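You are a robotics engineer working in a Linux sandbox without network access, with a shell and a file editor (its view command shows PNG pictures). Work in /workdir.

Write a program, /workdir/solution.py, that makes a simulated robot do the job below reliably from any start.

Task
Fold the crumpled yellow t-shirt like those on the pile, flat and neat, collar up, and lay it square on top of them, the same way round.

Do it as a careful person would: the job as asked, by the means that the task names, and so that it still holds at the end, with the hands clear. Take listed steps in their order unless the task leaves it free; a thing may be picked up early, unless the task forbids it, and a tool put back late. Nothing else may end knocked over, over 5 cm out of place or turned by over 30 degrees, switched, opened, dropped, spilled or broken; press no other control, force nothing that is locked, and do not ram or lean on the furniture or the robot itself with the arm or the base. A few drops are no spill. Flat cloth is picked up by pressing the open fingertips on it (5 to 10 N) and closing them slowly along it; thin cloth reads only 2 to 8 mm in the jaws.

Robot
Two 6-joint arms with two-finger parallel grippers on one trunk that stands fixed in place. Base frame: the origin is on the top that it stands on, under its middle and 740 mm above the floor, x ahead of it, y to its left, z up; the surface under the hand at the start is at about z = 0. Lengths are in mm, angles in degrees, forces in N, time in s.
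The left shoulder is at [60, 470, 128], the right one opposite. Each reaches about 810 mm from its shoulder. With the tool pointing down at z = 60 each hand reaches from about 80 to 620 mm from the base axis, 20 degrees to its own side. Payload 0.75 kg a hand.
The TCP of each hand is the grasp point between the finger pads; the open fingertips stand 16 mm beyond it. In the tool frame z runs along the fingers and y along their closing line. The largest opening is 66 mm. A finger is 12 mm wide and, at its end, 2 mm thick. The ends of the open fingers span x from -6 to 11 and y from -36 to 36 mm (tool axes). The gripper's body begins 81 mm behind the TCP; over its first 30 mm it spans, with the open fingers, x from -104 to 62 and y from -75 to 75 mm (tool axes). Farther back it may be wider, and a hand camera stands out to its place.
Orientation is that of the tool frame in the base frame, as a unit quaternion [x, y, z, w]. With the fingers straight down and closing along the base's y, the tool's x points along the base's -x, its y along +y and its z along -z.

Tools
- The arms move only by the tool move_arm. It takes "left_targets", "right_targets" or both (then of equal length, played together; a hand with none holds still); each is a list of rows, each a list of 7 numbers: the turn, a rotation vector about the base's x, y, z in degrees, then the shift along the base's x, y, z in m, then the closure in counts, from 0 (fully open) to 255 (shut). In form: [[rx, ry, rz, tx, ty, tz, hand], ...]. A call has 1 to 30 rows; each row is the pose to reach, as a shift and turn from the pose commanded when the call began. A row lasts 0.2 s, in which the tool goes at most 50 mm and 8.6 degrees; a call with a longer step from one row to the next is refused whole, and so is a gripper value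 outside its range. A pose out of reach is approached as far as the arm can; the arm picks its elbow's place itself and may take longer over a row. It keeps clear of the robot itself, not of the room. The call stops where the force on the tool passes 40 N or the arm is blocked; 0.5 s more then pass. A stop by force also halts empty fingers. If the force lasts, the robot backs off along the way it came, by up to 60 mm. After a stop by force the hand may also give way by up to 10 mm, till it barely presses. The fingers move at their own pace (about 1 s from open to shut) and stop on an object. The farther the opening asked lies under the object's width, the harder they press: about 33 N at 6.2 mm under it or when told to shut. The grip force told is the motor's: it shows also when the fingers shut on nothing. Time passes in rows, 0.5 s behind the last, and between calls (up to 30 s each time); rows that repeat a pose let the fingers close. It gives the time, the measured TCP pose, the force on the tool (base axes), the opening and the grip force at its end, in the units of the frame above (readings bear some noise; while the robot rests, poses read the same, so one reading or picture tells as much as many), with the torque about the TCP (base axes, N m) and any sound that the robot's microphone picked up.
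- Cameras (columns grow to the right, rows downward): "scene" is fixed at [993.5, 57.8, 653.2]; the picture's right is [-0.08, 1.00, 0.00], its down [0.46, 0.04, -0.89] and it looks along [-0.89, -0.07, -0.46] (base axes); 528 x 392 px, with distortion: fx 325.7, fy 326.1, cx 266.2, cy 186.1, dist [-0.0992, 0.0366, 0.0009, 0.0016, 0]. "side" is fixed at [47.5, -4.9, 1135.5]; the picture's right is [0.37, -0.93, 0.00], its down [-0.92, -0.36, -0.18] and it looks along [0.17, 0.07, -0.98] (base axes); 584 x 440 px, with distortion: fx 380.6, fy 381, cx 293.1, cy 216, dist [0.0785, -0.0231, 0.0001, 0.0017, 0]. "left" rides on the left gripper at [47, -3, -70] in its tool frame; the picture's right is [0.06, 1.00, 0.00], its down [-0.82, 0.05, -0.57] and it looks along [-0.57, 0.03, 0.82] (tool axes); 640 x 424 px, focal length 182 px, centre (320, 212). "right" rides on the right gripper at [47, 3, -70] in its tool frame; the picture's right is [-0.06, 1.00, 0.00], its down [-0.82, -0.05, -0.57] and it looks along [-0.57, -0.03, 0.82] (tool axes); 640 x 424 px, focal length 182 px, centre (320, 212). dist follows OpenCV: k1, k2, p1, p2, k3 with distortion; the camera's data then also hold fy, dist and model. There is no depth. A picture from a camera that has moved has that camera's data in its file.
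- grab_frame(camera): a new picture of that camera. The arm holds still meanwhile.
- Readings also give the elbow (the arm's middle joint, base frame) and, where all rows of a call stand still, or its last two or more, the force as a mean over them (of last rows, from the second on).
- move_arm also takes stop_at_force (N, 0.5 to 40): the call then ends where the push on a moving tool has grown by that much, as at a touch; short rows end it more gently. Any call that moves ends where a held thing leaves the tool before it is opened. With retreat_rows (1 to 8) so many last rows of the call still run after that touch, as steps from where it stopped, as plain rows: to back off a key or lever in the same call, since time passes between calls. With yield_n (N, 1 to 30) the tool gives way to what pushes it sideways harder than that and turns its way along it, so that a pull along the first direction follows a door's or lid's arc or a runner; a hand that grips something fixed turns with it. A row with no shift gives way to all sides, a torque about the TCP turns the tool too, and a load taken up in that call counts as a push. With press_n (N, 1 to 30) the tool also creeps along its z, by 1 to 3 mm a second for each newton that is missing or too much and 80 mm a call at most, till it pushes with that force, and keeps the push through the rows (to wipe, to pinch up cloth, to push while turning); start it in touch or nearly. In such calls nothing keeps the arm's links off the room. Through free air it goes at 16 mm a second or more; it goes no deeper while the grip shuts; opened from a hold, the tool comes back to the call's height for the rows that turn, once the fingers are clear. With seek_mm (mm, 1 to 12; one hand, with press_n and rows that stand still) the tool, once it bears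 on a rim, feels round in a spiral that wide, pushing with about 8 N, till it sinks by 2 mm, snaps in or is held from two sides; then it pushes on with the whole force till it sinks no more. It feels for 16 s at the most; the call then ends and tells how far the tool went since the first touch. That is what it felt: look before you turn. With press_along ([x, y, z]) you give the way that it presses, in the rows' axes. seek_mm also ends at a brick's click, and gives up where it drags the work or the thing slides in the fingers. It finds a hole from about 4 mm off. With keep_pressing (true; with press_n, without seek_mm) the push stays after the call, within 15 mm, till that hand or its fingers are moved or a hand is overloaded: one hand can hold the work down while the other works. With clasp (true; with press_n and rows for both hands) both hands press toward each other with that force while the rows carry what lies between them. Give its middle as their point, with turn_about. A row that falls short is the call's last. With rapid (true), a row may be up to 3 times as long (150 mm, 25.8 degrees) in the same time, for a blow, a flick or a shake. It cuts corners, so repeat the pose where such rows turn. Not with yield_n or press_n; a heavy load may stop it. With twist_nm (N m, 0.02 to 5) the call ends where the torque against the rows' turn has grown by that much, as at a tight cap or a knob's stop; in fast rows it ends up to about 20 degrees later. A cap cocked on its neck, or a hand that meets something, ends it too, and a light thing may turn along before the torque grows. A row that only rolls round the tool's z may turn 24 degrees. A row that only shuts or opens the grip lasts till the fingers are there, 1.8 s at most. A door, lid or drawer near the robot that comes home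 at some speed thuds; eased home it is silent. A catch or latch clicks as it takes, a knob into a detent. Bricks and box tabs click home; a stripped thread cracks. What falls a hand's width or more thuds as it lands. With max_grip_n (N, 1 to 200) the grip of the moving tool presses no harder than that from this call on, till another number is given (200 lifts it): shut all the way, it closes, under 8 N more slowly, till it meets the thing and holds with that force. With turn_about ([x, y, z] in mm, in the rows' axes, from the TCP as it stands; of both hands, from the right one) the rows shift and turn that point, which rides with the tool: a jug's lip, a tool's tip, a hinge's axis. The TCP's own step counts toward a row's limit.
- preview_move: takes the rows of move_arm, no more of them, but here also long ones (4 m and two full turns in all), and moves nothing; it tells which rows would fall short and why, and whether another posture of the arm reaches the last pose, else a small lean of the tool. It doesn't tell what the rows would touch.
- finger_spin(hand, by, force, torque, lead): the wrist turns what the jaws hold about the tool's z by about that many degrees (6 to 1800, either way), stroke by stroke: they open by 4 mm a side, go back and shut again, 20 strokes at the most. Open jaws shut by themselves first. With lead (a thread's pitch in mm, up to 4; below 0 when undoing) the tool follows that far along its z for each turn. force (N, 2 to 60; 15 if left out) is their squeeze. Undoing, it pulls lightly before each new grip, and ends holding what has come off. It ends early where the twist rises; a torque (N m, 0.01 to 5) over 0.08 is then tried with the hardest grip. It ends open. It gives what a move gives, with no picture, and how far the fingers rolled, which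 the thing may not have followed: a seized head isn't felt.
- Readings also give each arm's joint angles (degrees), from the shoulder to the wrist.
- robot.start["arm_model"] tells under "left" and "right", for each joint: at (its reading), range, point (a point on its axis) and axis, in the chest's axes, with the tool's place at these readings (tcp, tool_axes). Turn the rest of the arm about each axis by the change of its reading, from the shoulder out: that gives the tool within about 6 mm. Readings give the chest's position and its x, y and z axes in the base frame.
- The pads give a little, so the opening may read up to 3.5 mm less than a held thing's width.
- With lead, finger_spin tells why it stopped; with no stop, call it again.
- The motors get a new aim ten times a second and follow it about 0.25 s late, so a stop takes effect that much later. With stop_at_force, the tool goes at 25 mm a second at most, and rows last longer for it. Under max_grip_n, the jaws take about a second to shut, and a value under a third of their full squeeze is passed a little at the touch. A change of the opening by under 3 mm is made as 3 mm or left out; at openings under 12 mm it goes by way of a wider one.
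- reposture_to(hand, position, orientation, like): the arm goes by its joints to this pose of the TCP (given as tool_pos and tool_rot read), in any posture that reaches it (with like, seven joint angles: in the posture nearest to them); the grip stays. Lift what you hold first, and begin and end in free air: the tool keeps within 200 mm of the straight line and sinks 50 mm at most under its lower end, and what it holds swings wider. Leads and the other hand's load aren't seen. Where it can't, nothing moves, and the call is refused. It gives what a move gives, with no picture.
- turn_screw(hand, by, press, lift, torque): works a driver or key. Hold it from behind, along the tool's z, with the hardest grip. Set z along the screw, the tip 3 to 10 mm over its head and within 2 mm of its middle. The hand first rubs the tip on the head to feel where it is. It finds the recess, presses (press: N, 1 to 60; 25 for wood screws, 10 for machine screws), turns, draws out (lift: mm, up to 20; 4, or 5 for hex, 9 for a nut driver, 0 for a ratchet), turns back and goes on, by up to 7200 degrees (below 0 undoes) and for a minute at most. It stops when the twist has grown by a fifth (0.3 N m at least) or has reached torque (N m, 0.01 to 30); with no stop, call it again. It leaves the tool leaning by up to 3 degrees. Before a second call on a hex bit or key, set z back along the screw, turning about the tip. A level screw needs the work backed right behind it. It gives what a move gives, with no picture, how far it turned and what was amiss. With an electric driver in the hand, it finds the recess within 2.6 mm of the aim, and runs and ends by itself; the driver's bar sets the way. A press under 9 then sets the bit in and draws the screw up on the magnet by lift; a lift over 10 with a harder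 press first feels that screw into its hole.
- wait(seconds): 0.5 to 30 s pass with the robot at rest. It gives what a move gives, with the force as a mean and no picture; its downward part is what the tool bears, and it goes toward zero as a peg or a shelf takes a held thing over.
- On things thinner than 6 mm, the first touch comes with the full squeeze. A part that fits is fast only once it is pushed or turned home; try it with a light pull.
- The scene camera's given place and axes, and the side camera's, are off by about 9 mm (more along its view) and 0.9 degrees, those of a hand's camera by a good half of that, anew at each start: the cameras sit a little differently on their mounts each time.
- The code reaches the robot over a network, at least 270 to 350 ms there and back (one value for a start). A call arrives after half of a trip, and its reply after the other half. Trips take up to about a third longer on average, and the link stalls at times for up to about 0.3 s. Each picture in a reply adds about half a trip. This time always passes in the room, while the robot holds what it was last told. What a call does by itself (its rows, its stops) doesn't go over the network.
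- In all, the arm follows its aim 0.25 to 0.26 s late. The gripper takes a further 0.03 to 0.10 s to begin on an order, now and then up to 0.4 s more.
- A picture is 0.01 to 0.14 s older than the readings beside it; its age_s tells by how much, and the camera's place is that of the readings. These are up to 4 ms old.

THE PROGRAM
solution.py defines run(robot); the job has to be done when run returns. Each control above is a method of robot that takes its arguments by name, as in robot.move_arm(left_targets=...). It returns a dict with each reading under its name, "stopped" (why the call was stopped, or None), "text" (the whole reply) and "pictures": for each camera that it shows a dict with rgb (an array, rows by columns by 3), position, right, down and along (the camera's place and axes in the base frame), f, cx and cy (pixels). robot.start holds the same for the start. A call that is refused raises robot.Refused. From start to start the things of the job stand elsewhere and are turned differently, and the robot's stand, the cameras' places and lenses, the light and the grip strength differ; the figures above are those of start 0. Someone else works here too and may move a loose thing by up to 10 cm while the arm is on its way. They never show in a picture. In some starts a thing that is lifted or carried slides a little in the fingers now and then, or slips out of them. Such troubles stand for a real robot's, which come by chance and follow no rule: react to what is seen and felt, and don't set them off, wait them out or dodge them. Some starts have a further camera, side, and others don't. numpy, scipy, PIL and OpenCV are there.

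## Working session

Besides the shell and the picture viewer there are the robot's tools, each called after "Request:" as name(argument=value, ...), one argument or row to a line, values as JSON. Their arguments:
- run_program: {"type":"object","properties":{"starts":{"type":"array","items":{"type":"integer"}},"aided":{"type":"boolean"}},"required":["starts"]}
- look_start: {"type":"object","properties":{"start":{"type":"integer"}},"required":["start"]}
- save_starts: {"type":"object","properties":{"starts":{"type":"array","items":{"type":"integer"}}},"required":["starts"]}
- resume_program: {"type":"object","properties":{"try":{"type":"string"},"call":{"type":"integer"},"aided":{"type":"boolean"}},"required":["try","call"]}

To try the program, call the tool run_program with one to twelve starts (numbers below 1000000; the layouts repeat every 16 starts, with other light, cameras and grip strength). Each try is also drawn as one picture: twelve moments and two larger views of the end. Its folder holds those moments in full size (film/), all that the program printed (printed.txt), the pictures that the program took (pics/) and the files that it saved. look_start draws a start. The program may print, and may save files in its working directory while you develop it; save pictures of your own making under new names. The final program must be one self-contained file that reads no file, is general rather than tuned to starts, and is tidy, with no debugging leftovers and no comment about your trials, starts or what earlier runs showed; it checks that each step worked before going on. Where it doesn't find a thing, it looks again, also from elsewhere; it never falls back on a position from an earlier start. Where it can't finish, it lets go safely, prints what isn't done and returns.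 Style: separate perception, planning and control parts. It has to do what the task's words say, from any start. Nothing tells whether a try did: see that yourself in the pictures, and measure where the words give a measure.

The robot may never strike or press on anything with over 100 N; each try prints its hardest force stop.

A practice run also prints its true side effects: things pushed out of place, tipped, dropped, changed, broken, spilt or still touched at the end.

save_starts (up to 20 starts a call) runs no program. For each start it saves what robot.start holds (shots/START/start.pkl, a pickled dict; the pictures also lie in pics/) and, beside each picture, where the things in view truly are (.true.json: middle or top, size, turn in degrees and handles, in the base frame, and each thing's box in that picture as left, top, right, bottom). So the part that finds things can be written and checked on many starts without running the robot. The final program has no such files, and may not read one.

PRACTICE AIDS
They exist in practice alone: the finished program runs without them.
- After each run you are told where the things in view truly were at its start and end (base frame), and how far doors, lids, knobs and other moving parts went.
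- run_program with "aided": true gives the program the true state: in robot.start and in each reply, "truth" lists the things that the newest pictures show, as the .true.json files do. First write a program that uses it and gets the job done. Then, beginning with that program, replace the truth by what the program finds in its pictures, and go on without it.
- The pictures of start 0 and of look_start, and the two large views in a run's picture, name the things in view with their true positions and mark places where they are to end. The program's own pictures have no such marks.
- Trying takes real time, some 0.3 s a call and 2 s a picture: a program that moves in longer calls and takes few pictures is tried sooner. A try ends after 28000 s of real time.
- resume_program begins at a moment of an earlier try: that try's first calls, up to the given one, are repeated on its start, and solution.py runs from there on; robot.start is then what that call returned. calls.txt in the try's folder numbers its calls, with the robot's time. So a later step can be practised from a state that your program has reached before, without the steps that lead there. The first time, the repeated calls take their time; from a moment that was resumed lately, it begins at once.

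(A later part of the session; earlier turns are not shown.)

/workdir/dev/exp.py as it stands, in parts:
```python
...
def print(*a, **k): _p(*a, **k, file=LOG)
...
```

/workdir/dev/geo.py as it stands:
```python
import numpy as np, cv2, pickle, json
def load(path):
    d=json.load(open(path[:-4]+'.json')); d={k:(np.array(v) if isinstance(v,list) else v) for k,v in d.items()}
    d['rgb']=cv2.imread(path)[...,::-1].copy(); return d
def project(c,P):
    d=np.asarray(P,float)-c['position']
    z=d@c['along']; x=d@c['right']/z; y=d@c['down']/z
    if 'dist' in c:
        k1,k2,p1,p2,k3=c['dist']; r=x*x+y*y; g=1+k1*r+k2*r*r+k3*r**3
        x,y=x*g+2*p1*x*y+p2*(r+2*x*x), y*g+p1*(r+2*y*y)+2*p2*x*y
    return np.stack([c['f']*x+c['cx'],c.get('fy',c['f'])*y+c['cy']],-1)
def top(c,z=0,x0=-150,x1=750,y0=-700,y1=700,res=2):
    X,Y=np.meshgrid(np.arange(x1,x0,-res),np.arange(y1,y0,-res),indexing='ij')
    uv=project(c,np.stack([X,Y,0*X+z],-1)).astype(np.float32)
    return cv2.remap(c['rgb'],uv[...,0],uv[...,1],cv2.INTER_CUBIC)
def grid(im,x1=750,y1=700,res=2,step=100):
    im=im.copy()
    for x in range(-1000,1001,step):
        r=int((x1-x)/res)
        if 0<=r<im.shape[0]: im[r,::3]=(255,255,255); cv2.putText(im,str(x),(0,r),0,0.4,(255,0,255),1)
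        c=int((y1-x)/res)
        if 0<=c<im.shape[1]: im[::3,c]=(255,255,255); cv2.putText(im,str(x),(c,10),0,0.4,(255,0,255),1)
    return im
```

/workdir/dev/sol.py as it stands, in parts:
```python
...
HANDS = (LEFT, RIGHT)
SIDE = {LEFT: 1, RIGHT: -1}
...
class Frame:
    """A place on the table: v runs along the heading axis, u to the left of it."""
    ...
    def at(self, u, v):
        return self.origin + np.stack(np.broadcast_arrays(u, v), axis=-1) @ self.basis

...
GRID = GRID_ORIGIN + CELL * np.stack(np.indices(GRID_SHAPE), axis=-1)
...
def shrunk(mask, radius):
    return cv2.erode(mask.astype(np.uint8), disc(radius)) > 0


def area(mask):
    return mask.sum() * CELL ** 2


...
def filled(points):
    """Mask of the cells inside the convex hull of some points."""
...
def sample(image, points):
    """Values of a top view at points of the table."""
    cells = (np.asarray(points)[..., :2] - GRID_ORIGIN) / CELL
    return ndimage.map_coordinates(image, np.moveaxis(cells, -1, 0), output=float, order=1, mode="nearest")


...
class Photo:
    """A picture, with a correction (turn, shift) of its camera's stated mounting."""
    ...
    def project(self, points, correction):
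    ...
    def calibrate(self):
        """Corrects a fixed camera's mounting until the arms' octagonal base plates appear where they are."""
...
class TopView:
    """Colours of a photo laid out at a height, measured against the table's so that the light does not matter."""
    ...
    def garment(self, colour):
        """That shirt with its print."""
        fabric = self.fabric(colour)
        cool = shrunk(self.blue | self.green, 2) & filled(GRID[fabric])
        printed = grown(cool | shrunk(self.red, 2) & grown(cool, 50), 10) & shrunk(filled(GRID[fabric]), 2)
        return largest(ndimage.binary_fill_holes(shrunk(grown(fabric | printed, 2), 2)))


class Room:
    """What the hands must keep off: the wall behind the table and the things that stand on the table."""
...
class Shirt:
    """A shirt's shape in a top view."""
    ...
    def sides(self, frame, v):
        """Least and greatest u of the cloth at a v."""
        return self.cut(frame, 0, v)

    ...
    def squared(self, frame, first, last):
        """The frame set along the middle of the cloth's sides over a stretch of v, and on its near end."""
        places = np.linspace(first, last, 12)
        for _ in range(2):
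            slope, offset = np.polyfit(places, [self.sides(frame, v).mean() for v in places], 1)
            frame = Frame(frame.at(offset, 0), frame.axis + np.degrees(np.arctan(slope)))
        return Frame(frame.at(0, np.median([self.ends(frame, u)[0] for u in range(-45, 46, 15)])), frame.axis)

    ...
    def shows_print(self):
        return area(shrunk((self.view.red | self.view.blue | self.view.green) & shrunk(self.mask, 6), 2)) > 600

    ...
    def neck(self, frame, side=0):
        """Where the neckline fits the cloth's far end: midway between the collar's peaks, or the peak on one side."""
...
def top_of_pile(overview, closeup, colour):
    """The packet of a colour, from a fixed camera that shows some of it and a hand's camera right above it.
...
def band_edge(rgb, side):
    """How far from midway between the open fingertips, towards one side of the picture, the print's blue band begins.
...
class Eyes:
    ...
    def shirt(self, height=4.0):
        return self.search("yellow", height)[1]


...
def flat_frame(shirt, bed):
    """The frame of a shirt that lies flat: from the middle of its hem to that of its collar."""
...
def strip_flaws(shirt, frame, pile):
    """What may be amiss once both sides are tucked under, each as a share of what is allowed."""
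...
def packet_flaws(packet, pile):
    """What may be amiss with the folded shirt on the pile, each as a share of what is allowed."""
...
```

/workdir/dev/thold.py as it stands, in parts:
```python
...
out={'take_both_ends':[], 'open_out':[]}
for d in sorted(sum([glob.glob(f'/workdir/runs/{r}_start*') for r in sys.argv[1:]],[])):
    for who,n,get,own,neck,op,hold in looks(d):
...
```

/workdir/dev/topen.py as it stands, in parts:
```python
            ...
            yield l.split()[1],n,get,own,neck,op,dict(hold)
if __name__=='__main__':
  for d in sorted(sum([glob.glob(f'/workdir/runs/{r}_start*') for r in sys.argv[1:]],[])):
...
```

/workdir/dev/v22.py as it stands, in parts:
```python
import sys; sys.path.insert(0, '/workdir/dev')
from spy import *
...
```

```bash
cd /workdir; cat > dev/sides.py <<'E'
"""sides.py out cols scale run:start:first:last  -> top views of the side camera's pictures, with masks"""
import sys, glob; sys.path.insert(0,'/workdir/dev')
import geo, numpy as np, cv2
from sol import *
ims=[]; sc=float(sys.argv[3])
for a in sys.argv[4:]:
    r,s,lo,hi=a.split(':'); S=sorted(glob.glob(f'/workdir/runs/{r}_start{s}/pics/*_side.png'),key=lambda f:int(f.split('/')[-1].split('_')[0]))[1:]
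    p0=Photo(geo.load(S[0])); p0.calibrate(); last=-9
    for f in S:
        n=int(f.split('/')[-1].split('_')[0]); skip=n==last+1; last=n
        if not int(lo)<=n<=int(hi) or skip: continue
        p=Photo(geo.load(f)); p.correction=p0.correction; v=TopView(p,4.); im=v.rgb.astype(np.uint8)
        m=v.garment('yellow'); im[m&~shrunk(m,2)]=(255,0,255)
        im=cv2.resize(np.ascontiguousarray(im[::-1,::-1][10:350,20:520]),None,fx=sc,fy=sc,interpolation=cv2.INTER_AREA); cv2.putText(im,f'{s}:{n}',(3,12),0,.45,(0,0,255),1); ims.append(im)
cols=int(sys.argv[2]); ims+=[0*ims[0]]*(-len(ims)%cols)
cv2.imwrite(sys.argv[1],np.vstack([np.hstack(ims[i:i+cols]) for i in range(0,len(ims),cols)])[...,::-1])
E
rm -f view/*.png; python3 dev/sides.py view/a.png 4 0.6 022:102:0:40 022:110:0:150; python3 - <<'E'
import sys, glob; sys.path.insert(0,'/workdir/dev')
import geo
from sol import *
for s in range(100,112):
    S=sorted(glob.glob(f'/workdir/runs/022_start{s}/pics/*_side.png'))[1:]; p=Photo(geo.load(S[0])); p.calibrate(); r=Room(TopView(p,4.))
    print(s,p.correction.round(1),[ (h,GRID[d==0].min(0),GRID[d==0].max(0)) if h>200 else (h,[ (GRID[l==k].mean(0).round().tolist(),int(area(l==k)//100)) for l,n in [ndimage.label(d==0)] for k in range(1,n+1)]) for d,h in r.obstacles])
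E
```

```text
100 [-0.2  0.2 -0.2 -1.  -1.4  9.8] [(240.0, array([ 634., -620.]), array([658., 678.])), (100.0, [([465.0, -352.0], 385), ([588.0, -170.0], 62)])]
101 [-0.2  0.2  0.2 -0.7 -0.5 -1. ] [(240.0, array([ 648., -620.]), array([658., 678.])), (100.0, [([466.0, -365.0], 439), ([589.0, -167.0], 59)])]
102 [ 0.2  0.2  0.1 -1.3  1.1  1. ] [(240.0, array([ 500., -620.]), array([658., 678.])), (100.0, [([402.0, -265.0], 12)])]
103 [-0.2  0.3 -0.3 -1.6 -0.5 10.9] [(240.0, array([ 632., -620.]), array([658., 678.])), (100.0, [([465.0, -361.0], 416), ([589.0, -176.0], 64)])]
104 [-0.  -0.   0.   0.2 -0.1  0.3] [(240.0, array([ 640., -620.]), array([658., 678.])), (100.0, [([471.0, -359.0], 425), ([594.0, -180.0], 64)])]
105 [ 0.4  0.1  0.1 -0.7  1.3  6.6] [(240.0, array([ 636., -620.]), array([658., 678.])), (100.0, [([465.0, -363.0], 420), ([588.0, -171.0], 62)])]
106 [ 0.   0.3 -0.3 -1.3  0.1 -1.5] [(240.0, array([ 634., -620.]), array([658., 678.])), (100.0, [([493.0, -396.0], 667), ([588.0, -168.0], 59)])]
107 [ 0.2 -0.   0.1 -0.2  0.3  9.6] [(240.0, array([ 634., -620.]), array([658., 678.])), (100.0, [([466.0, -365.0], 432), ([588.0, -171.0], 61)])]
108 [ 0.2 -0.4 -0.4  1.8  0.5 -3.1] [(240.0, array([ 632., -620.]), array([658., 678.])), (100.0, [([443.0, -362.0], 303), ([575.0, -170.0], 37)])]
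109 [ 0.2  0.4  0.2 -1.3  0.6 -0.1] [(240.0, array([ 636., -620.]), array([658., 678.])), (100.0, [([467.0, -364.0], 427), ([590.0, -174.0], 61)])]
110 [-0.2 -0.3  0.1  1.2 -0.9  8.8] [(240.0, array([ 632., -620.]), array([658., 678.])), (100.0, [([467.0, -361.0], 421), ([588.0, -171.0], 64)])]
111 [-0.4 -0.6 -0.2  3.1 -1.4 -8. ] [(240.0, array([ 634., -620.]), array([658., 678.])), (100.0, [([465.0, -363.0], 421), ([590.0, -174.0], 63)])]
```

View /workdir/view/a.png

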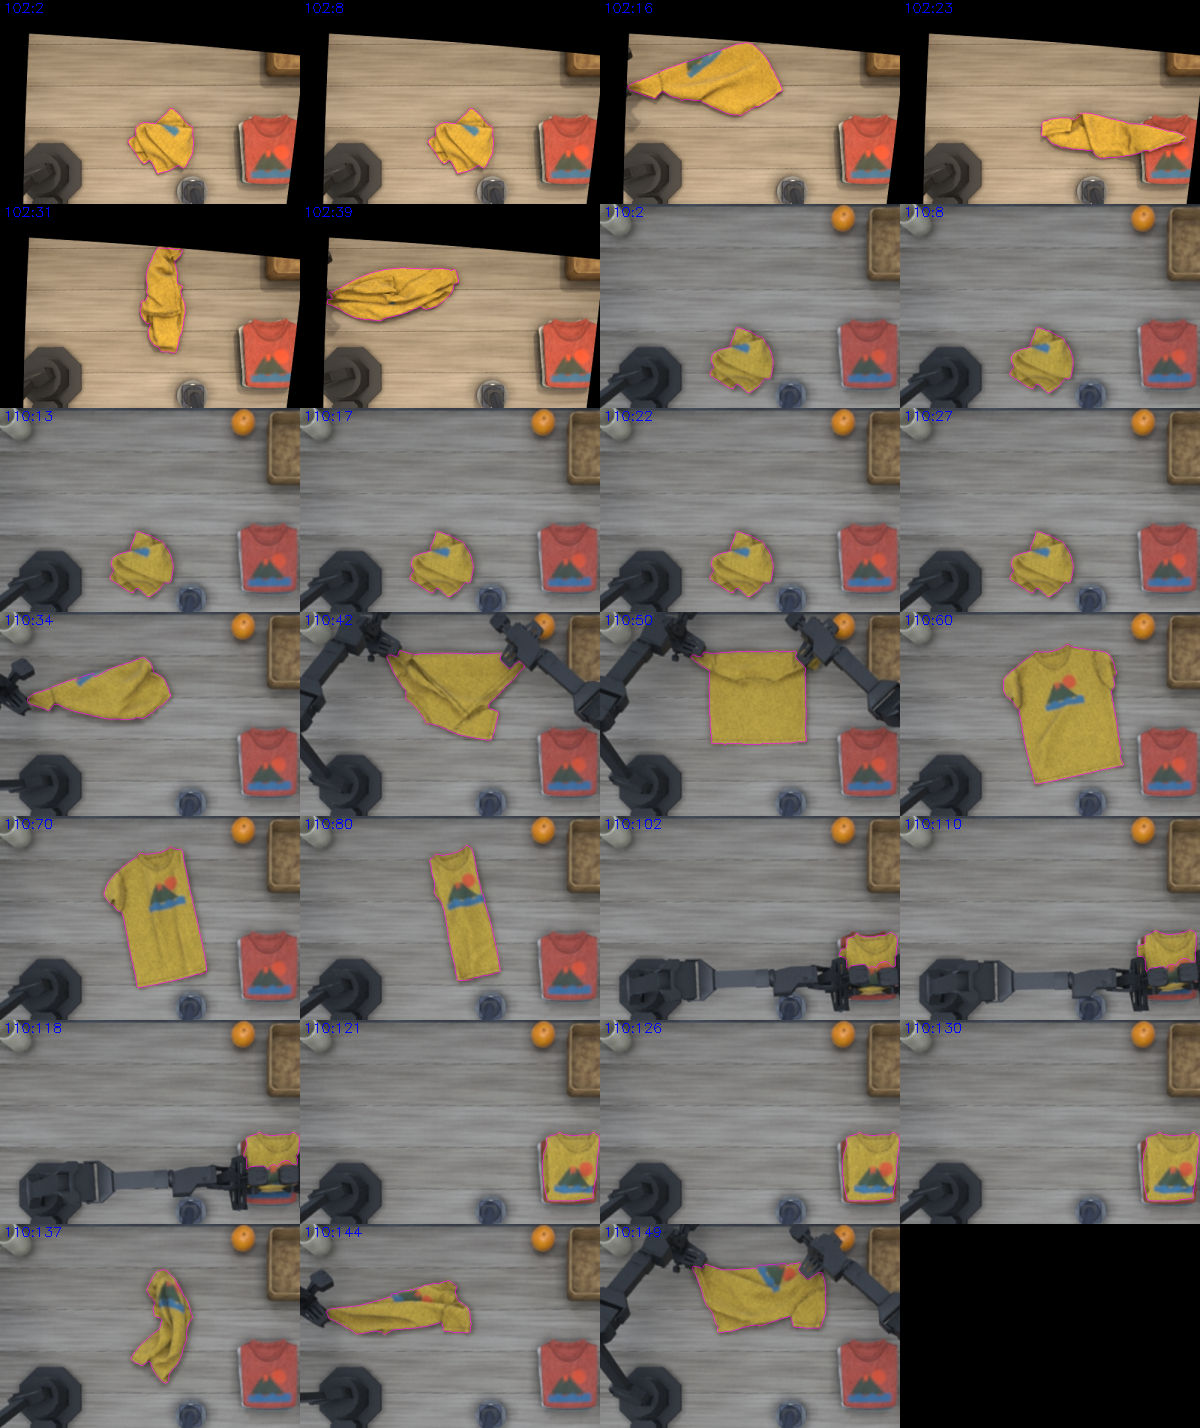

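```bash
cd /workdir; cat > dev/looks.py <<'E'
import sys, glob, json; sys.path.insert(0,'/workdir/dev')
import geo, numpy as np, cv2
from sol import *
num=lambda f:int(f.split('/')[-1].split('_')[0])
def pairs(d):
    S=sorted(glob.glob(d+'/pics/*_side.png'),key=num)[1:]; H=[h for h in sorted(glob.glob(d+'/pics/*_right.png'),key=num)[1:] if json.load(open(h[:-3]+'json'))['position'][2]>300]
    p0=Photo(geo.load(S[0])); p0.calibrate()
    for h in H:
        o=Photo(geo.load([s for s in S if num(s)<num(h)][-1])); o.correction=p0.correction
        yield num(h),o,Photo(geo.load(h))
def paint(v):
    im=np.zeros(v.rgb.shape,np.uint8)+40
    for m,c in ((v.wood,(128,128,128)),(v.dark,(0,0,0)),(v.yellow,(255,255,0)),(v.red,(255,0,0)),(v.green,(0,160,0)),(v.blue,(0,80,255))): im[m]=c
    return im
E
python3 - <<'E'
import sys; sys.path.insert(0,'/workdir/dev')
from looks import *
ims=[]
for n,o,c in pairs('/workdir/runs/022_start110'):
    if n in (6,124) or n>500:
        v=TopView(c,60.); ims.append(np.hstack([cv2.resize(c.data['rgb'],(480,318)),cv2.resize(np.ascontiguousarray(paint(v)[::-1,::-1]),(544,318),interpolation=cv2.INTER_NEAREST)]))
    print(n,end=' ')
cv2.imwrite('view/b.png',np.vstack(ims[:3])[...,::-1])
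E
```

```text
5 10 15 20 25 83 124 128 192 196 219 223 282 304 308 417 446 450 
```

View /workdir/view/b.png

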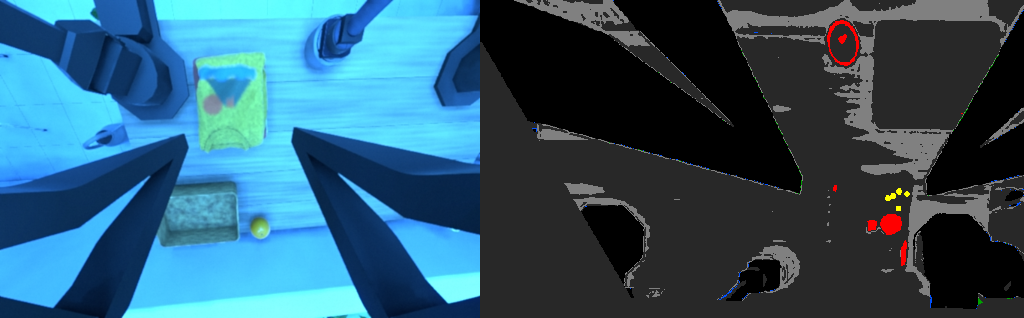

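```bash
cd /workdir; cat > dev/tpack3.py <<'E'
import sys; sys.path.insert(0,'/workdir/dev')
from looks import *
np.set_printoptions(precision=0, suppress=True, linewidth=220)
ims=[]
for d in sorted(sum([glob.glob(f'/workdir/runs/{r}_start*') for r in sys.argv[2:]],[])):
    pile=None
    for n,o,c in pairs(d):
        v=TopView(o,60.); on=area(v.yellow&filled([(40,-330),(40,-170),(230,-330),(230,-170)]))>8000
        try:
            if not on: pile=top_of_pile(o,c,'red'); continue
            p=top_of_pile(o,c,'yellow'); fl=' '.join('%.2f'%v for v in packet_flaws(p,pile).values())
            ps=np.array([p.shirt.sides(pile.frame,v) for v in (-70,0,65)])*(-1,1)-pile.size[0]/2
            print(d[-3:],n,'pile',pile.size,round(pile.top),'|',p.size,'edges',ps.ravel(),fl)
        except Setback as e:
            print(d[-3:],n,e)
            if not on: continue
        U,V=np.meshgrid(np.arange(125,-125,-1.1),np.arange(140,-140,-1.1)); fr=pile.frame if pile else Frame((133,-252),0)
        uv=c.project(np.dstack([fr.at(U,V),0*U+72]),c.correction).astype(np.float32); im=cv2.remap(c.data['rgb'],uv[...,0],uv[...,1],cv2.INTER_CUBIC)
        P=lambda u,v:(int((125-u)/1.1),int((140-v)/1.1)); cv2.rectangle(im,P(94.5,114.5),P(-94.5,-114.5),(255,255,255),1)
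        cv2.putText(im,f'{d[-3:]}:{n}',(3,12),0,.45,(255,255,255)); ims.append(im)
cols=6; ims+=[0*ims[0]]*(-len(ims)%cols)
cv2.imwrite(sys.argv[1],np.vstack([np.hstack(ims[i:i+cols]) for i in range(0,len(ims),cols)])[...,::-1])
E
rm -f view/*.png; python3 dev/tpack3.py view/a.png 022 | grep -v "^110"
```

```text
100 100 pile [180. 215.] 58 | [181. 224.] edges [-15.  -4.  -7.   3.  -2.   6.] 0.31 0.83 0.00 0.01 0.45 0.22 0.28 0.53
101 138 pile [179. 215.] 66 | [191. 225.] edges [ -6. -13.  -2.   3.  -1.  14.] 0.27 0.71 0.00 1.02 0.74 0.37 0.39 0.00
101 323 pile [179. 215.] 66 | [195. 236.] edges [ 0. -5.  6. 10.  5.  2.] 0.76 0.67 0.00 0.21 0.63 0.88 0.82 1.07
103 89 pile [175. 211.] 83 | [172. 216.] edges [-27.   3. -18.   1.  -7.   8.] 0.56 1.46 0.59 0.32 0.78 -0.43 0.35 0.67
104 137 pile [180. 215.] 69 | [194. 219.] edges [-12.  -3.  -6.   9.  -1.  17.] 0.39 0.85 0.00 0.31 0.66 -0.29 0.14 0.80
105 222 the collar does not show at the shirt's far end
105 307 pile [183. 217.] 47 | [179. 221.] edges [-11. -11.  -4.  -3.  -1.  -4.] 0.58 1.32 0.00 0.06 0.53 0.49 0.54 1.07
105 406 pile [183. 217.] 47 | [217. 228.] edges [-2. -7. 16.  6. 27. 11.] 1.52 1.38 0.25 0.39 1.42 0.10 0.47 1.73
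106 98 pile [175. 211.] 83 | [187. 223.] edges [-14.   9.  -2.   4.   7.   9.] 0.31 0.78 0.00 0.60 0.43 -0.01 0.33 0.27
107 96 pile [177. 214.] 69 | [189. 222.] edges [-10.  -7.  -1.  -2.   6.   8.] 0.23 0.60 0.00 0.05 0.74 -0.22 0.27 0.00
108 86 pile [179. 215.] 66 | [177. 218.] edges [ -3. -11.  -7.   3. -12.   8.] 0.50 0.70 0.33 1.06 0.15 -0.69 0.29 0.53
108 190 pile [179. 215.] 66 | [218. 251.] edges [ 6. 11. 14. 13. 16. 27.] 1.80 1.53 0.00 0.10 1.59 0.42 4.30 3.20
108 269 pile [179. 215.] 66 | [196. 218.] edges [ -6. -13.  -0.   3.   4.  15.] 0.55 0.76 0.00 0.74 1.04 0.21 0.31 1.47
108 386 the collar does not show at the shirt's far end
108 484 pile [179. 215.] 66 | [193. 230.] edges [-11. -11.   4.   7.   4.  12.] 0.47 0.62 0.00 0.49 1.29 0.08 1.69 0.00
109 143 pile [177. 213.] 72 | [183. 218.] edges [ -3. -12.  -6.   1.  -2.  11.] 0.13 0.67 0.00 0.61 0.47 0.17 0.39 0.13
111 98 pile [175. 211.] 80 | [196. 213.] edges [-14. -12.   4.  -1.  11.   9.] 0.73 0.77 0.19 0.08 1.08 -0.03 0.36 0.67
111 284 pile [175. 212.] 79 | [193. 221.] edges [ -6. -12.   4.  -1.   9.  10.] 0.57 0.66 0.00 0.34 0.78 -0.06 0.26 0.27
```

View /workdir/view/a.png

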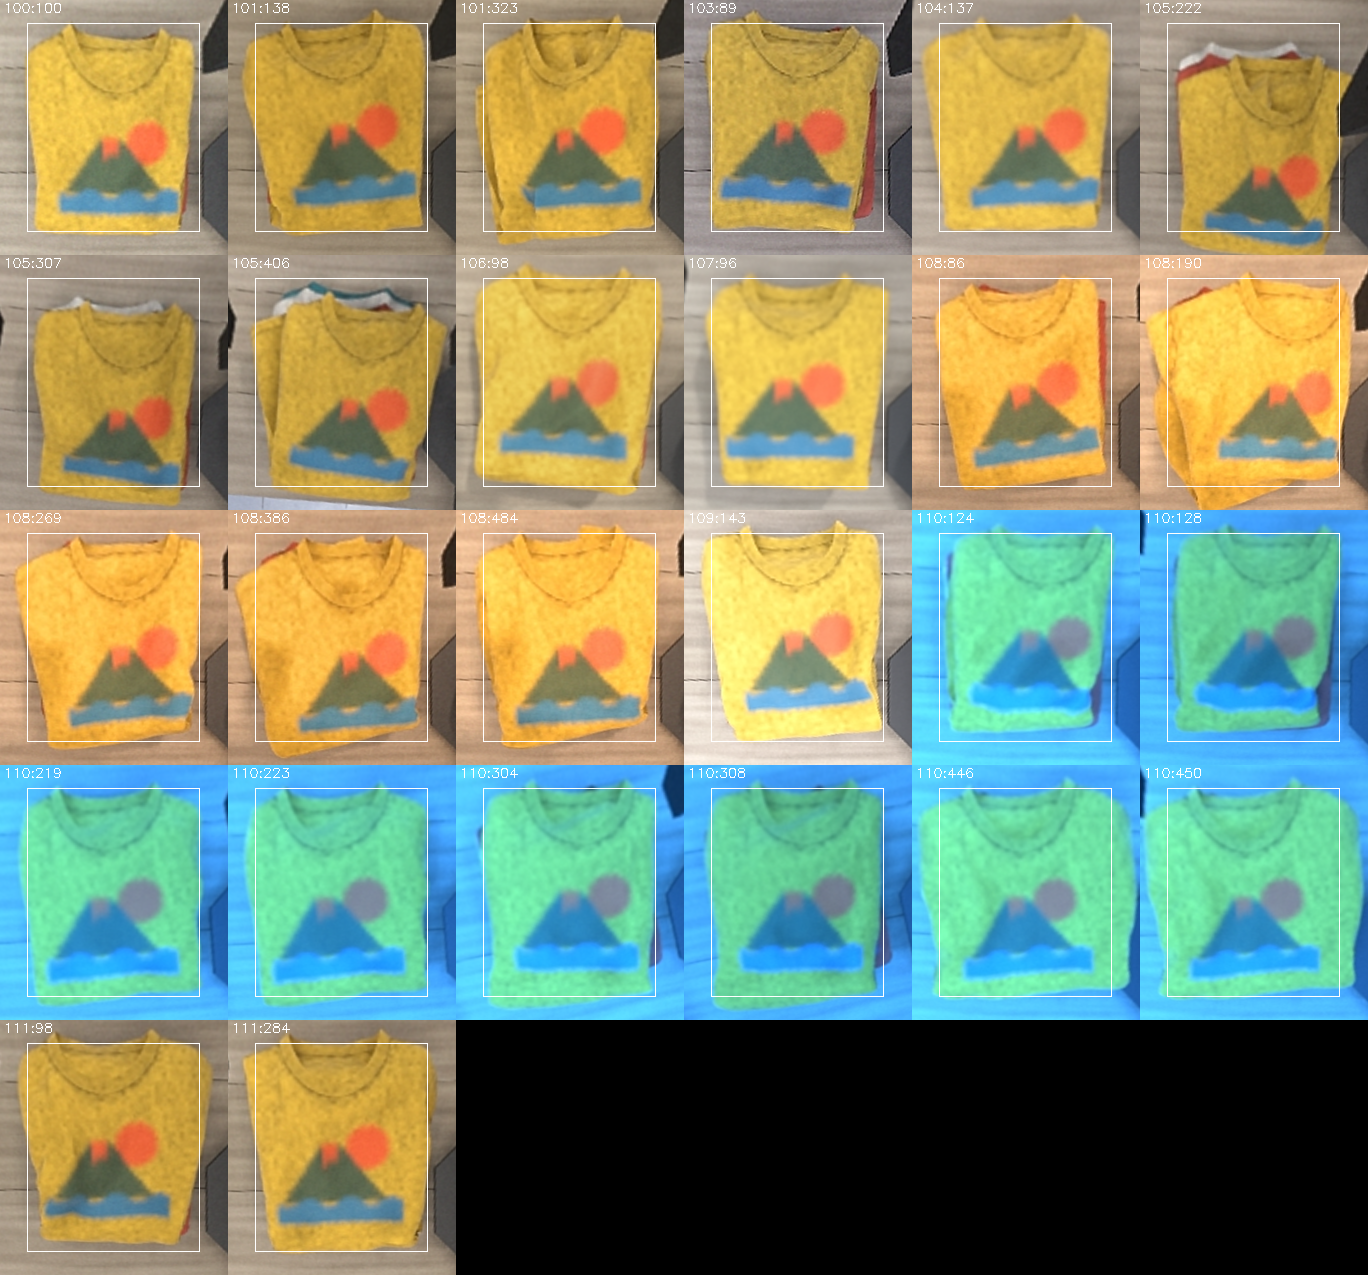

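```bash
cd /workdir; cat > dev/tstrip3.py <<'E'
import sys; sys.path.insert(0,'/workdir/dev')
from looks import *
np.set_printoptions(precision=0, suppress=True, linewidth=220)
ims=[]
def sides(d):
    S=sorted(glob.glob(d+'/pics/*_side.png'),key=num)[1:]; p0=Photo(geo.load(S[0])); p0.calibrate(); last=-9
    for f in S:
        n=num(f); skip=n==last+1; last=n
        if skip: continue
        p=Photo(geo.load(f)); p.correction=p0.correction; yield n,p
def triples(d):
    L=list(sides(d)); bed=Frame((106,45),12)
    for i in range(2,len(L)):
        s=Shirt(TopView(L[i][1],7.),'yellow')
        if not 45000<area(s.mask)<85000 or not s.shows_print(): continue
        h=Shirt(TopView(L[i-1][1],7.),'yellow'); f=Shirt(TopView(L[i-2][1],4.),'yellow')
        if not (area(h.mask)>80000 and area(f.mask)>115000 and area(f.mask)>area(h.mask)+15000): continue
        try: fr=flat_frame(f,bed)
        except Setback: continue
        yield L[i][0],f,h,s,fr
if __name__=='__main__':
  class P: size=np.array([179.,215])
  for d in sorted(sum([glob.glob(f'/workdir/runs/{r}_start*') for r in sys.argv[2:]],[])):
    B=[]
    for k in HANDS:
        B+=[(num(h),k[0],band_edge(geo.load(h)['rgb'],SIDE[k])) for h in sorted(glob.glob(d+f'/pics/*_{k}.png'),key=num)[1:] if json.load(open(h[:-3]+'json'))['position'][2]<200]
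    for n,f,h,s,fr in triples(d):
        try:
            q=s.squared(fr,40,370); w=np.array([np.ptp(s.sides(q,v)) for v in (40,200,340)]); fl=' '.join('%.2f'%v for v in strip_flaws(s,q,P).values()); nk=s.neck(q)[0]
        except Setback as e: fl=str(e); nk=99
        print(d[-3:],n,'half',np.array([h.sides(fr,v)[0] for v in (40,200,340)]),'strip R',np.array([s.sides(fr,v)[0] for v in (40,200,340)]),'L',np.array([s.sides(fr,v)[1] for v in (40,200,340)]),'w',w,'nk %d'%nk,fl,[(k,e and round(e)) for m,k,e in sorted(B) if n<m<n+24])
        U,V=np.meshgrid(np.arange(140,-140,-2.),np.arange(460,-30,-2.)); im=np.dstack([sample(s.view.rgb[...,c],fr.at(U,V)) for c in range(3)]).astype(np.uint8)
        cv2.putText(im,f'{d[-3:]}:{n}',(3,12),0,.4,(0,0,255)); ims.append(im)
  cols=10; ims+=[0*ims[0]]*(-len(ims)%cols)
  cv2.imwrite(sys.argv[1],np.vstack([np.hstack(ims[i:i+cols]) for i in range(0,len(ims),cols)])[...,::-1])
E
rm -f view/*.png; python3 dev/tstrip3.py view/a.png 022 | sed "s/[(),']//g"
```

```text
100 54 half [-102.  -98.  -93.] strip R [-80. -75. -70.] L [83. 85. 89.] w [163. 160. 160.] nk -6 0.15 0.40 0.50 [l 9 r 14 l 28 r 28]
101 52 half [ -93. -100. -107.] strip R [ -89.  -93. -102.] L [87. 81. 79.] w [175. 174. 181.] nk 4 1.49 0.25 0.21 []
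101 103 half [ -96. -101. -104.] strip R [-84. -84. -84.] L [83. 72. 78.] w [168. 156. 163.] nk 6 0.34 0.67 0.36 [l 24 r 18 l 27 r 28]
101 191 half [-101. -106. -110.] strip R [-90. -88. -91.] L [69. 70. 76.] w [159. 158. 167.] nk 10 0.56 0.48 0.64 [l 16 r 3 l 21 r 24]
101 298 half [ -92.  -99. -103.] strip R [-67. -83. -89.] L [97. 77. 71.] w [163. 159. 163.] nk 10 0.30 0.67 0.64 [l 20 r 16 l 28 r 26]
103 52 half [-102. -102. -102.] strip R [-86. -81. -73.] L [70. 69. 75.] w [156. 150. 147.] nk -2 1.03 0.75 0.21 [l 25 r 14 l 29 r 28]
104 60 half [-93. -94. -97.] strip R [-79. -80. -84.] L [85. 84. 91.] w [165. 163. 173.] nk -4 1.36 0.53 0.36 []
104 110 half [-98. -98. -99.] strip R [-83. -74. -72.] L [80. 86. 89.] w [160. 160. 161.] nk -10 0.13 0.52 0.79 [l 8 r 4 l 23 r 29]
105 52 half [-103.  -93.  -92.] strip R [-86. -87. -84.] L [78. 87. 95.] w [165. 174. 181.] nk -2 1.51 0.24 0.21 []
105 142 half [-103. -100. -102.] strip R [-90. -91. -94.] L [78. 77. 83.] w [171. 168. 177.] nk 2 1.59 0.49 0.07 []
105 189 half [-102.  -95.  -98.] strip R [-95. -85. -73.] L [67. 81. 91.] w [162. 164. 164.] nk -10 0.19 0.30 0.79 [l 19 r 10 l 24 r 27]
105 275 half [-104.  -97.  -97.] strip R [-84. -77. -68.] L [76. 82. 88.] w [161. 159. 156.] nk -8 0.37 0.25 0.64 [l 18 r 12 l 28 r 28]
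105 381 half [-104.  -93.  -99.] strip R [-84. -83. -77.] L [78. 81. 87.] w [162. 164. 166.] nk -2 0.43 0.41 0.21 [l 16 r 13 l 29 r 28]
106 52 half [-100.  -94.  -88.] strip R [-95. -86. -76.] L [68. 75. 86.] w [162. 162. 162.] nk -8 0.18 0.32 0.64 [l 14 r 12 l 28 r 28]
107 68 half [ -97. -101. -104.] strip R [-88. -89. -94.] L [72. 66. 67.] w [160. 153. 164.] nk 8 0.33 0.82 0.50 [l 29 r 18 l 27 r 29]
108 53 half [ -99. -100. -104.] strip R [-87. -84. -78.] L [72. 70. 72.] w [159. 154. 150.] nk -4 0.74 0.64 0.36 [l 16 r 30 l 28 r 20 l 30 r 30]
108 142 half [ -98. -103. -108.] strip R [-72. -76. -78.] L [79. 77. 78.] w [151. 152. 156.] nk -4 0.71 0.34 0.36 [l 15 r 24 l 8 r 30 l 13 r 30 l None r 28]
108 244 half [ -92.  -96. -101.] strip R [-81. -72. -79.] L [77. 79. 80.] w [160. 150. 160.] nk -6 0.12 0.66 0.50 [l 12 r 28 l 29 r 27]
108 319 half [-94. -96. -97.] strip R [-56. -61. -63.] L [81. 87. 89.] w [137. 148. 152.] nk -4 1.57 0.14 0.36 []
108 361 half [-99. -98. -98.] strip R [-89. -78. -71.] L [72. 78. 83.] w [161. 156. 155.] nk -14 0.48 0.25 1.07 [l 15 r 29 l 28 r 28]
108 452 half [ -99. -101. -101.] strip R [-87. -83. -83.] L [79. 82. 83.] w [165. 165. 164.] nk -2 0.45 0.39 0.21 [l 9 r 28 l 27 r 29]
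109 116 half [-100. -100.  -99.] strip R [-82. -77. -74.] L [77. 81. 85.] w [159. 157. 159.] nk -4 0.18 0.41 0.36 [l 9 r 15 l 28 r 29]
110 80 half [-101. -102. -101.] strip R [-79. -78. -71.] L [71. 67. 76.] w [150. 144. 148.] nk -4 0.96 0.95 0.36 [l 18 r None l 28 r None]
110 189 half [ -94.  -99. -110.] strip R [-93. -94. -95.] L [75. 74. 76.] w [168. 167. 171.] nk 6 0.82 0.26 0.36 [l 10 r None l 23 r None]
110 279 half [-101. -108. -108.] strip R [-91. -85. -81.] L [76. 80. 82.] w [167. 164. 164.] nk -2 0.34 0.25 0.21 [l 27 r None l 31 r None]
110 372 half [-111. -113. -119.] strip R [-100. -104. -112.] L [81. 87. 92.] w [181. 190. 203.] nk 6 3.25 0.22 0.36 []
110 414 half [-111. -115. -119.] strip R [-106. -106. -112.] L [84. 86. 85.] w [189. 193. 197.] nk 8 2.79 0.37 0.50 [l 18 r None l 24 r None]
111 52 half [-105. -102.  -97.] strip R [-87. -85. -81.] L [63. 67. 75.] w [150. 152. 157.] nk 8 0.75 0.57 0.50 [l 12 r 12 l 26 r 28]
111 156 half [-109. -110. -110.] strip R [-87. -98. -88.] L [50. 58. 64.] w [140. 156. 150.] nk 4 1.38 0.81 0.21 []
111 200 half [-114. -105. -103.] strip R [-103. -111.  -90.] L [49. 62. 70.] w [158. 172. 157.] nk 6 0.39 1.29 0.36 []
111 244 half [-105. -104. -105.] strip R [-97. -89. -85.] L [58. 67. 73.] w [155. 155. 158.] nk 0 0.43 0.43 0.07 [l 11 r 15 l 28 r 26]
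```

View /workdir/view/a.png

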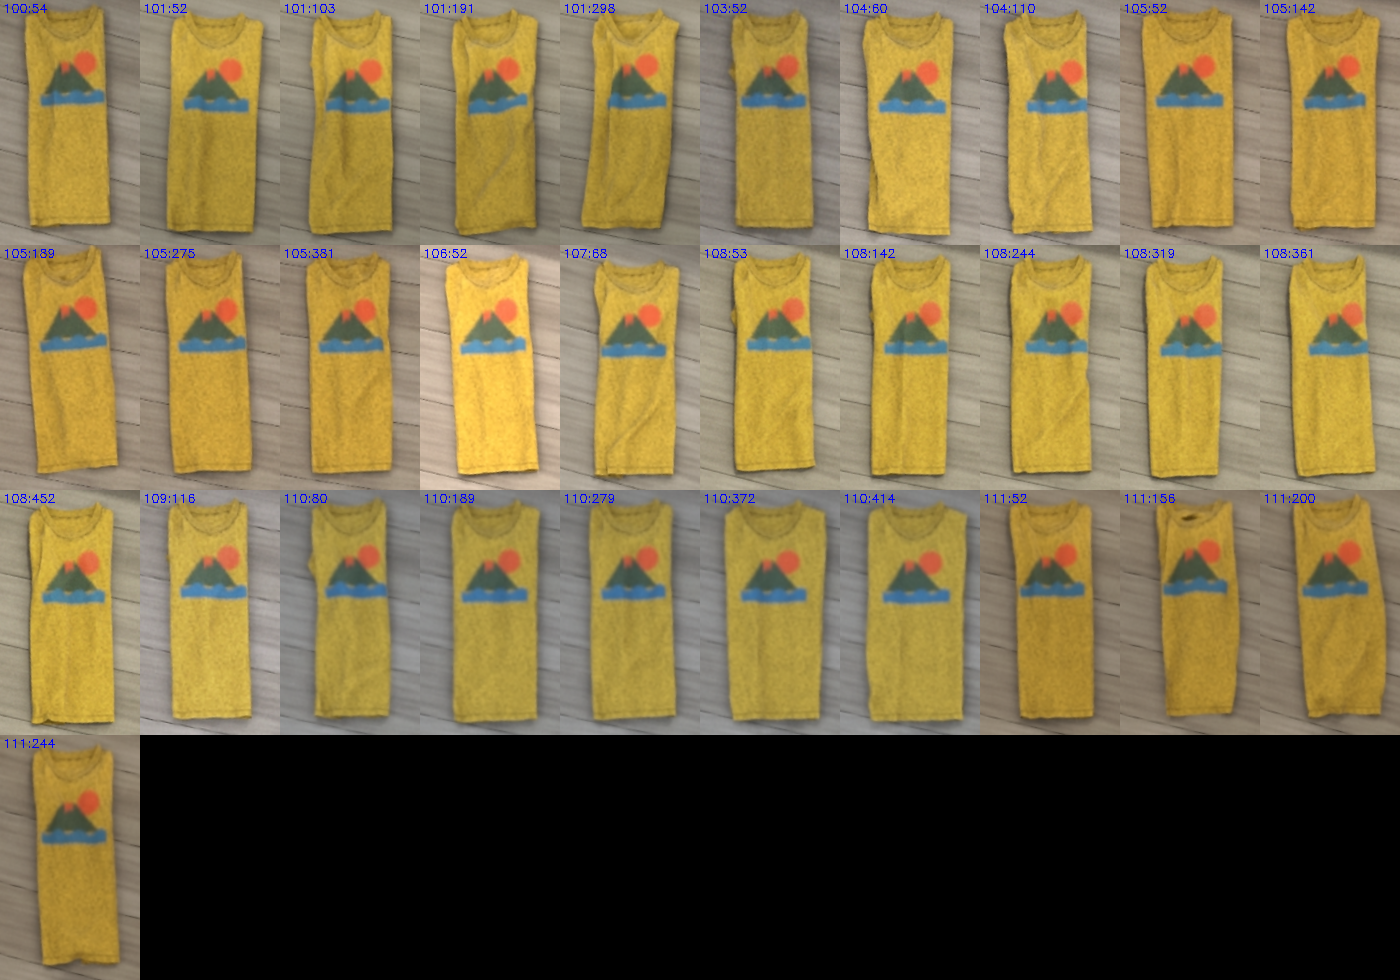

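Request:
save_starts(
  starts=[200,201,202,203,204,205,206,207,208,209,210,211,212,213,214,215,216,217,218,219],
)

```text
shots/200: start.pkl, pics/000_scene.true.json, pics/000_right.true.json, pics/000_left.true.json, pics/000_side.true.json
shots/201: start.pkl, pics/000_scene.true.json, pics/000_right.true.json, pics/000_left.true.json, pics/000_side.true.json
shots/202: start.pkl, pics/000_scene.true.json, pics/000_right.true.json, pics/000_left.true.json, pics/000_side.true.json
shots/203: start.pkl, pics/000_scene.true.json, pics/000_right.true.json, pics/000_left.true.json, pics/000_side.true.json
shots/204: start.pkl, pics/000_scene.true.json, pics/000_right.true.json, pics/000_left.true.json, pics/000_side.true.json
shots/205: start.pkl, pics/000_scene.true.json, pics/000_right.true.json, pics/000_left.true.json, pics/000_side.true.json
shots/206: start.pkl, pics/000_scene.true.json, pics/000_right.true.json, pics/000_left.true.json, pics/000_side.true.json
shots/207: start.pkl, pics/000_scene.true.json, pics/000_right.true.json, pics/000_left.true.json, pics/000_side.true.json
shots/208: start.pkl, pics/000_scene.true.json, pics/000_right.true.json, pics/000_left.true.json, pics/000_side.true.json
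shots/209: start.pkl, pics/000_scene.true.json, pics/000_right.true.json, pics/000_left.true.json, pics/000_side.true.json
shots/210: start.pkl, pics/000_scene.true.json, pics/000_right.true.json, pics/000_left.true.json, pics/000_side.true.json
shots/211: start.pkl, pics/000_scene.true.json, pics/000_right.true.json, pics/000_left.true.json, pics/000_side.true.json
shots/212: start.pkl, pics/000_scene.true.json, pics/000_right.true.json, pics/000_left.true.json, pics/000_side.true.json
shots/213: start.pkl, pics/000_scene.true.json, pics/000_right.true.json, pics/000_left.true.json, pics/000_side.true.json
shots/214: start.pkl, pics/000_scene.true.json, pics/000_right.true.json, pics/000_left.true.json, pics/000_side.true.json
shots/215: start.pkl, pics/000_scene.true.json, pics/000_right.true.json, pics/000_left.true.json, pics/000_side.true.json
shots/216: start.pkl, pics/000_scene.true.json, pics/000_right.true.json, pics/000_left.true.json, pics/000_side.true.json
shots/217: start.pkl, pics/000_scene.true.json, pics/000_right.true.json, pics/000_left.true.json, pics/000_side.true.json
shots/218: start.pkl, pics/000_scene.true.json, pics/000_right.true.json, pics/000_left.true.json, pics/000_side.true.json
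shots/219: start.pkl, pics/000_scene.true.json, pics/000_right.true.json, pics/000_left.true.json, pics/000_side.true.json
```

Request:
save_starts(
  starts=[220,221,222,223,224,225,226,227,228,229,230,231,232,233,234,235,236,237,238,239],
)

```text
shots/220: start.pkl, pics/000_scene.true.json, pics/000_right.true.json, pics/000_left.true.json, pics/000_side.true.json
shots/221: start.pkl, pics/000_scene.true.json, pics/000_right.true.json, pics/000_left.true.json, pics/000_side.true.json
shots/222: start.pkl, pics/000_scene.true.json, pics/000_right.true.json, pics/000_left.true.json, pics/000_side.true.json
shots/223: start.pkl, pics/000_scene.true.json, pics/000_right.true.json, pics/000_left.true.json, pics/000_side.true.json
shots/224: start.pkl, pics/000_scene.true.json, pics/000_right.true.json, pics/000_left.true.json, pics/000_side.true.json
shots/225: start.pkl, pics/000_scene.true.json, pics/000_right.true.json, pics/000_left.true.json, pics/000_side.true.json
shots/226: start.pkl, pics/000_scene.true.json, pics/000_right.true.json, pics/000_left.true.json, pics/000_side.true.json
shots/227: start.pkl, pics/000_scene.true.json, pics/000_right.true.json, pics/000_left.true.json, pics/000_side.true.json
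shots/228: start.pkl, pics/000_scene.true.json, pics/000_right.true.json, pics/000_left.true.json, pics/000_side.true.json
shots/229: start.pkl, pics/000_scene.true.json, pics/000_right.true.json, pics/000_left.true.json, pics/000_side.true.json
shots/230: start.pkl, pics/000_scene.true.json, pics/000_right.true.json, pics/000_left.true.json, pics/000_side.true.json
shots/231: start.pkl, pics/000_scene.true.json, pics/000_right.true.json, pics/000_left.true.json, pics/000_side.true.json
shots/232: start.pkl, pics/000_scene.true.json, pics/000_right.true.json, pics/000_left.true.json, pics/000_side.true.json
shots/233: start.pkl, pics/000_scene.true.json, pics/000_right.true.json, pics/000_left.true.json, pics/000_side.true.json
shots/234: start.pkl, pics/000_scene.true.json, pics/000_right.true.json, pics/000_left.true.json, pics/000_side.true.json
shots/235: start.pkl, pics/000_scene.true.json, pics/000_right.true.json, pics/000_left.true.json, pics/000_side.true.json
shots/236: start.pkl, pics/000_scene.true.json, pics/000_right.true.json, pics/000_left.true.json, pics/000_side.true.json
shots/237: start.pkl, pics/000_scene.true.json, pics/000_right.true.json, pics/000_left.true.json, pics/000_side.true.json
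shots/238: start.pkl, pics/000_scene.true.json, pics/000_right.true.json, pics/000_left.true.json, pics/000_side.true.json
shots/239: start.pkl, pics/000_scene.true.json, pics/000_right.true.json, pics/000_left.true.json, pics/000_side.true.json
```

Request:
save_starts(
  starts=[240,241,242,243,244,245,246,247,248,249,250,251,252,253,254,255,256,257,258,259],
)

```text
shots/240: start.pkl, pics/000_scene.true.json, pics/000_right.true.json, pics/000_left.true.json, pics/000_side.true.json
shots/241: start.pkl, pics/000_scene.true.json, pics/000_right.true.json, pics/000_left.true.json, pics/000_side.true.json
shots/242: start.pkl, pics/000_scene.true.json, pics/000_right.true.json, pics/000_left.true.json, pics/000_side.true.json
shots/243: start.pkl, pics/000_scene.true.json, pics/000_right.true.json, pics/000_left.true.json, pics/000_side.true.json
shots/244: start.pkl, pics/000_scene.true.json, pics/000_right.true.json, pics/000_left.true.json, pics/000_side.true.json
shots/245: start.pkl, pics/000_scene.true.json, pics/000_right.true.json, pics/000_left.true.json, pics/000_side.true.json
shots/246: start.pkl, pics/000_scene.true.json, pics/000_right.true.json, pics/000_left.true.json, pics/000_side.true.json
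shots/247: start.pkl, pics/000_scene.true.json, pics/000_right.true.json, pics/000_left.true.json, pics/000_side.true.json
shots/248: start.pkl, pics/000_scene.true.json, pics/000_right.true.json, pics/000_left.true.json, pics/000_side.true.json
shots/249: start.pkl, pics/000_scene.true.json, pics/000_right.true.json, pics/000_left.true.json, pics/000_side.true.json
shots/250: start.pkl, pics/000_scene.true.json, pics/000_right.true.json, pics/000_left.true.json, pics/000_side.true.json
shots/251: start.pkl, pics/000_scene.true.json, pics/000_right.true.json, pics/000_left.true.json, pics/000_side.true.json
shots/252: start.pkl, pics/000_scene.true.json, pics/000_right.true.json, pics/000_left.true.json, pics/000_side.true.json
shots/253: start.pkl, pics/000_scene.true.json, pics/000_right.true.json, pics/000_left.true.json, pics/000_side.true.json
shots/254: start.pkl, pics/000_scene.true.json, pics/000_right.true.json, pics/000_left.true.json, pics/000_side.true.json
shots/255: start.pkl, pics/000_scene.true.json, pics/000_right.true.json, pics/000_left.true.json, pics/000_side.true.json
shots/256: start.pkl, pics/000_scene.true.json, pics/000_right.true.json, pics/000_left.true.json, pics/000_side.true.json
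shots/257: start.pkl, pics/000_scene.true.json, pics/000_right.true.json, pics/000_left.true.json, pics/000_side.true.json
shots/258: start.pkl, pics/000_scene.true.json, pics/000_right.true.json, pics/000_left.true.json, pics/000_side.true.json
shots/259: start.pkl, pics/000_scene.true.json, pics/000_right.true.json, pics/000_left.true.json, pics/000_side.true.json
```

Request:
save_starts(
  starts=[260,261,262,263,264,265,266,267,100,101,102,103,104,105,106,107,108,109,110,111],
)

```text
shots/260: start.pkl, pics/000_scene.true.json, pics/000_right.true.json, pics/000_left.true.json, pics/000_side.true.json
shots/261: start.pkl, pics/000_scene.true.json, pics/000_right.true.json, pics/000_left.true.json, pics/000_side.true.json
shots/262: start.pkl, pics/000_scene.true.json, pics/000_right.true.json, pics/000_left.true.json, pics/000_side.true.json
shots/263: start.pkl, pics/000_scene.true.json, pics/000_right.true.json, pics/000_left.true.json, pics/000_side.true.json
shots/264: start.pkl, pics/000_scene.true.json, pics/000_right.true.json, pics/000_left.true.json, pics/000_side.true.json
shots/265: start.pkl, pics/000_scene.true.json, pics/000_right.true.json, pics/000_left.true.json, pics/000_side.true.json
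shots/266: start.pkl, pics/000_scene.true.json, pics/000_right.true.json, pics/000_left.true.json, pics/000_side.true.json
shots/267: start.pkl, pics/000_scene.true.json, pics/000_right.true.json, pics/000_left.true.json, pics/000_side.true.json
shots/100: start.pkl, pics/000_scene.true.json, pics/000_right.true.json, pics/000_left.true.json, pics/000_side.true.json
shots/101: start.pkl, pics/000_scene.true.json, pics/000_right.true.json, pics/000_left.true.json, pics/000_side.true.json
shots/102: start.pkl, pics/000_scene.true.json, pics/000_right.true.json, pics/000_left.true.json, pics/000_side.true.json
shots/103: start.pkl, pics/000_scene.true.json, pics/000_right.true.json, pics/000_left.true.json, pics/000_side.true.json
shots/104: start.pkl, pics/000_scene.true.json, pics/000_right.true.json, pics/000_left.true.json, pics/000_side.true.json
shots/105: start.pkl, pics/000_scene.true.json, pics/000_right.true.json, pics/000_left.true.json, pics/000_side.true.json
shots/106: start.pkl, pics/000_scene.true.json, pics/000_right.true.json, pics/000_left.true.json, pics/000_side.true.json
shots/107: start.pkl, pics/000_scene.true.json, pics/000_right.true.json, pics/000_left.true.json, pics/000_side.true.json
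shots/108: start.pkl, pics/000_scene.true.json, pics/000_right.true.json, pics/000_left.true.json, pics/000_side.true.json
shots/109: start.pkl, pics/000_scene.true.json, pics/000_right.true.json, pics/000_left.true.json, pics/000_side.true.json
shots/110: start.pkl, pics/000_scene.true.json, pics/000_right.true.json, pics/000_left.true.json, pics/000_side.true.json
shots/111: start.pkl, pics/000_scene.true.json, pics/000_right.true.json, pics/000_left.true.json, pics/000_side.true.json
```

```bash
cd /workdir; ls shots | wc -l
```

```text
136
```

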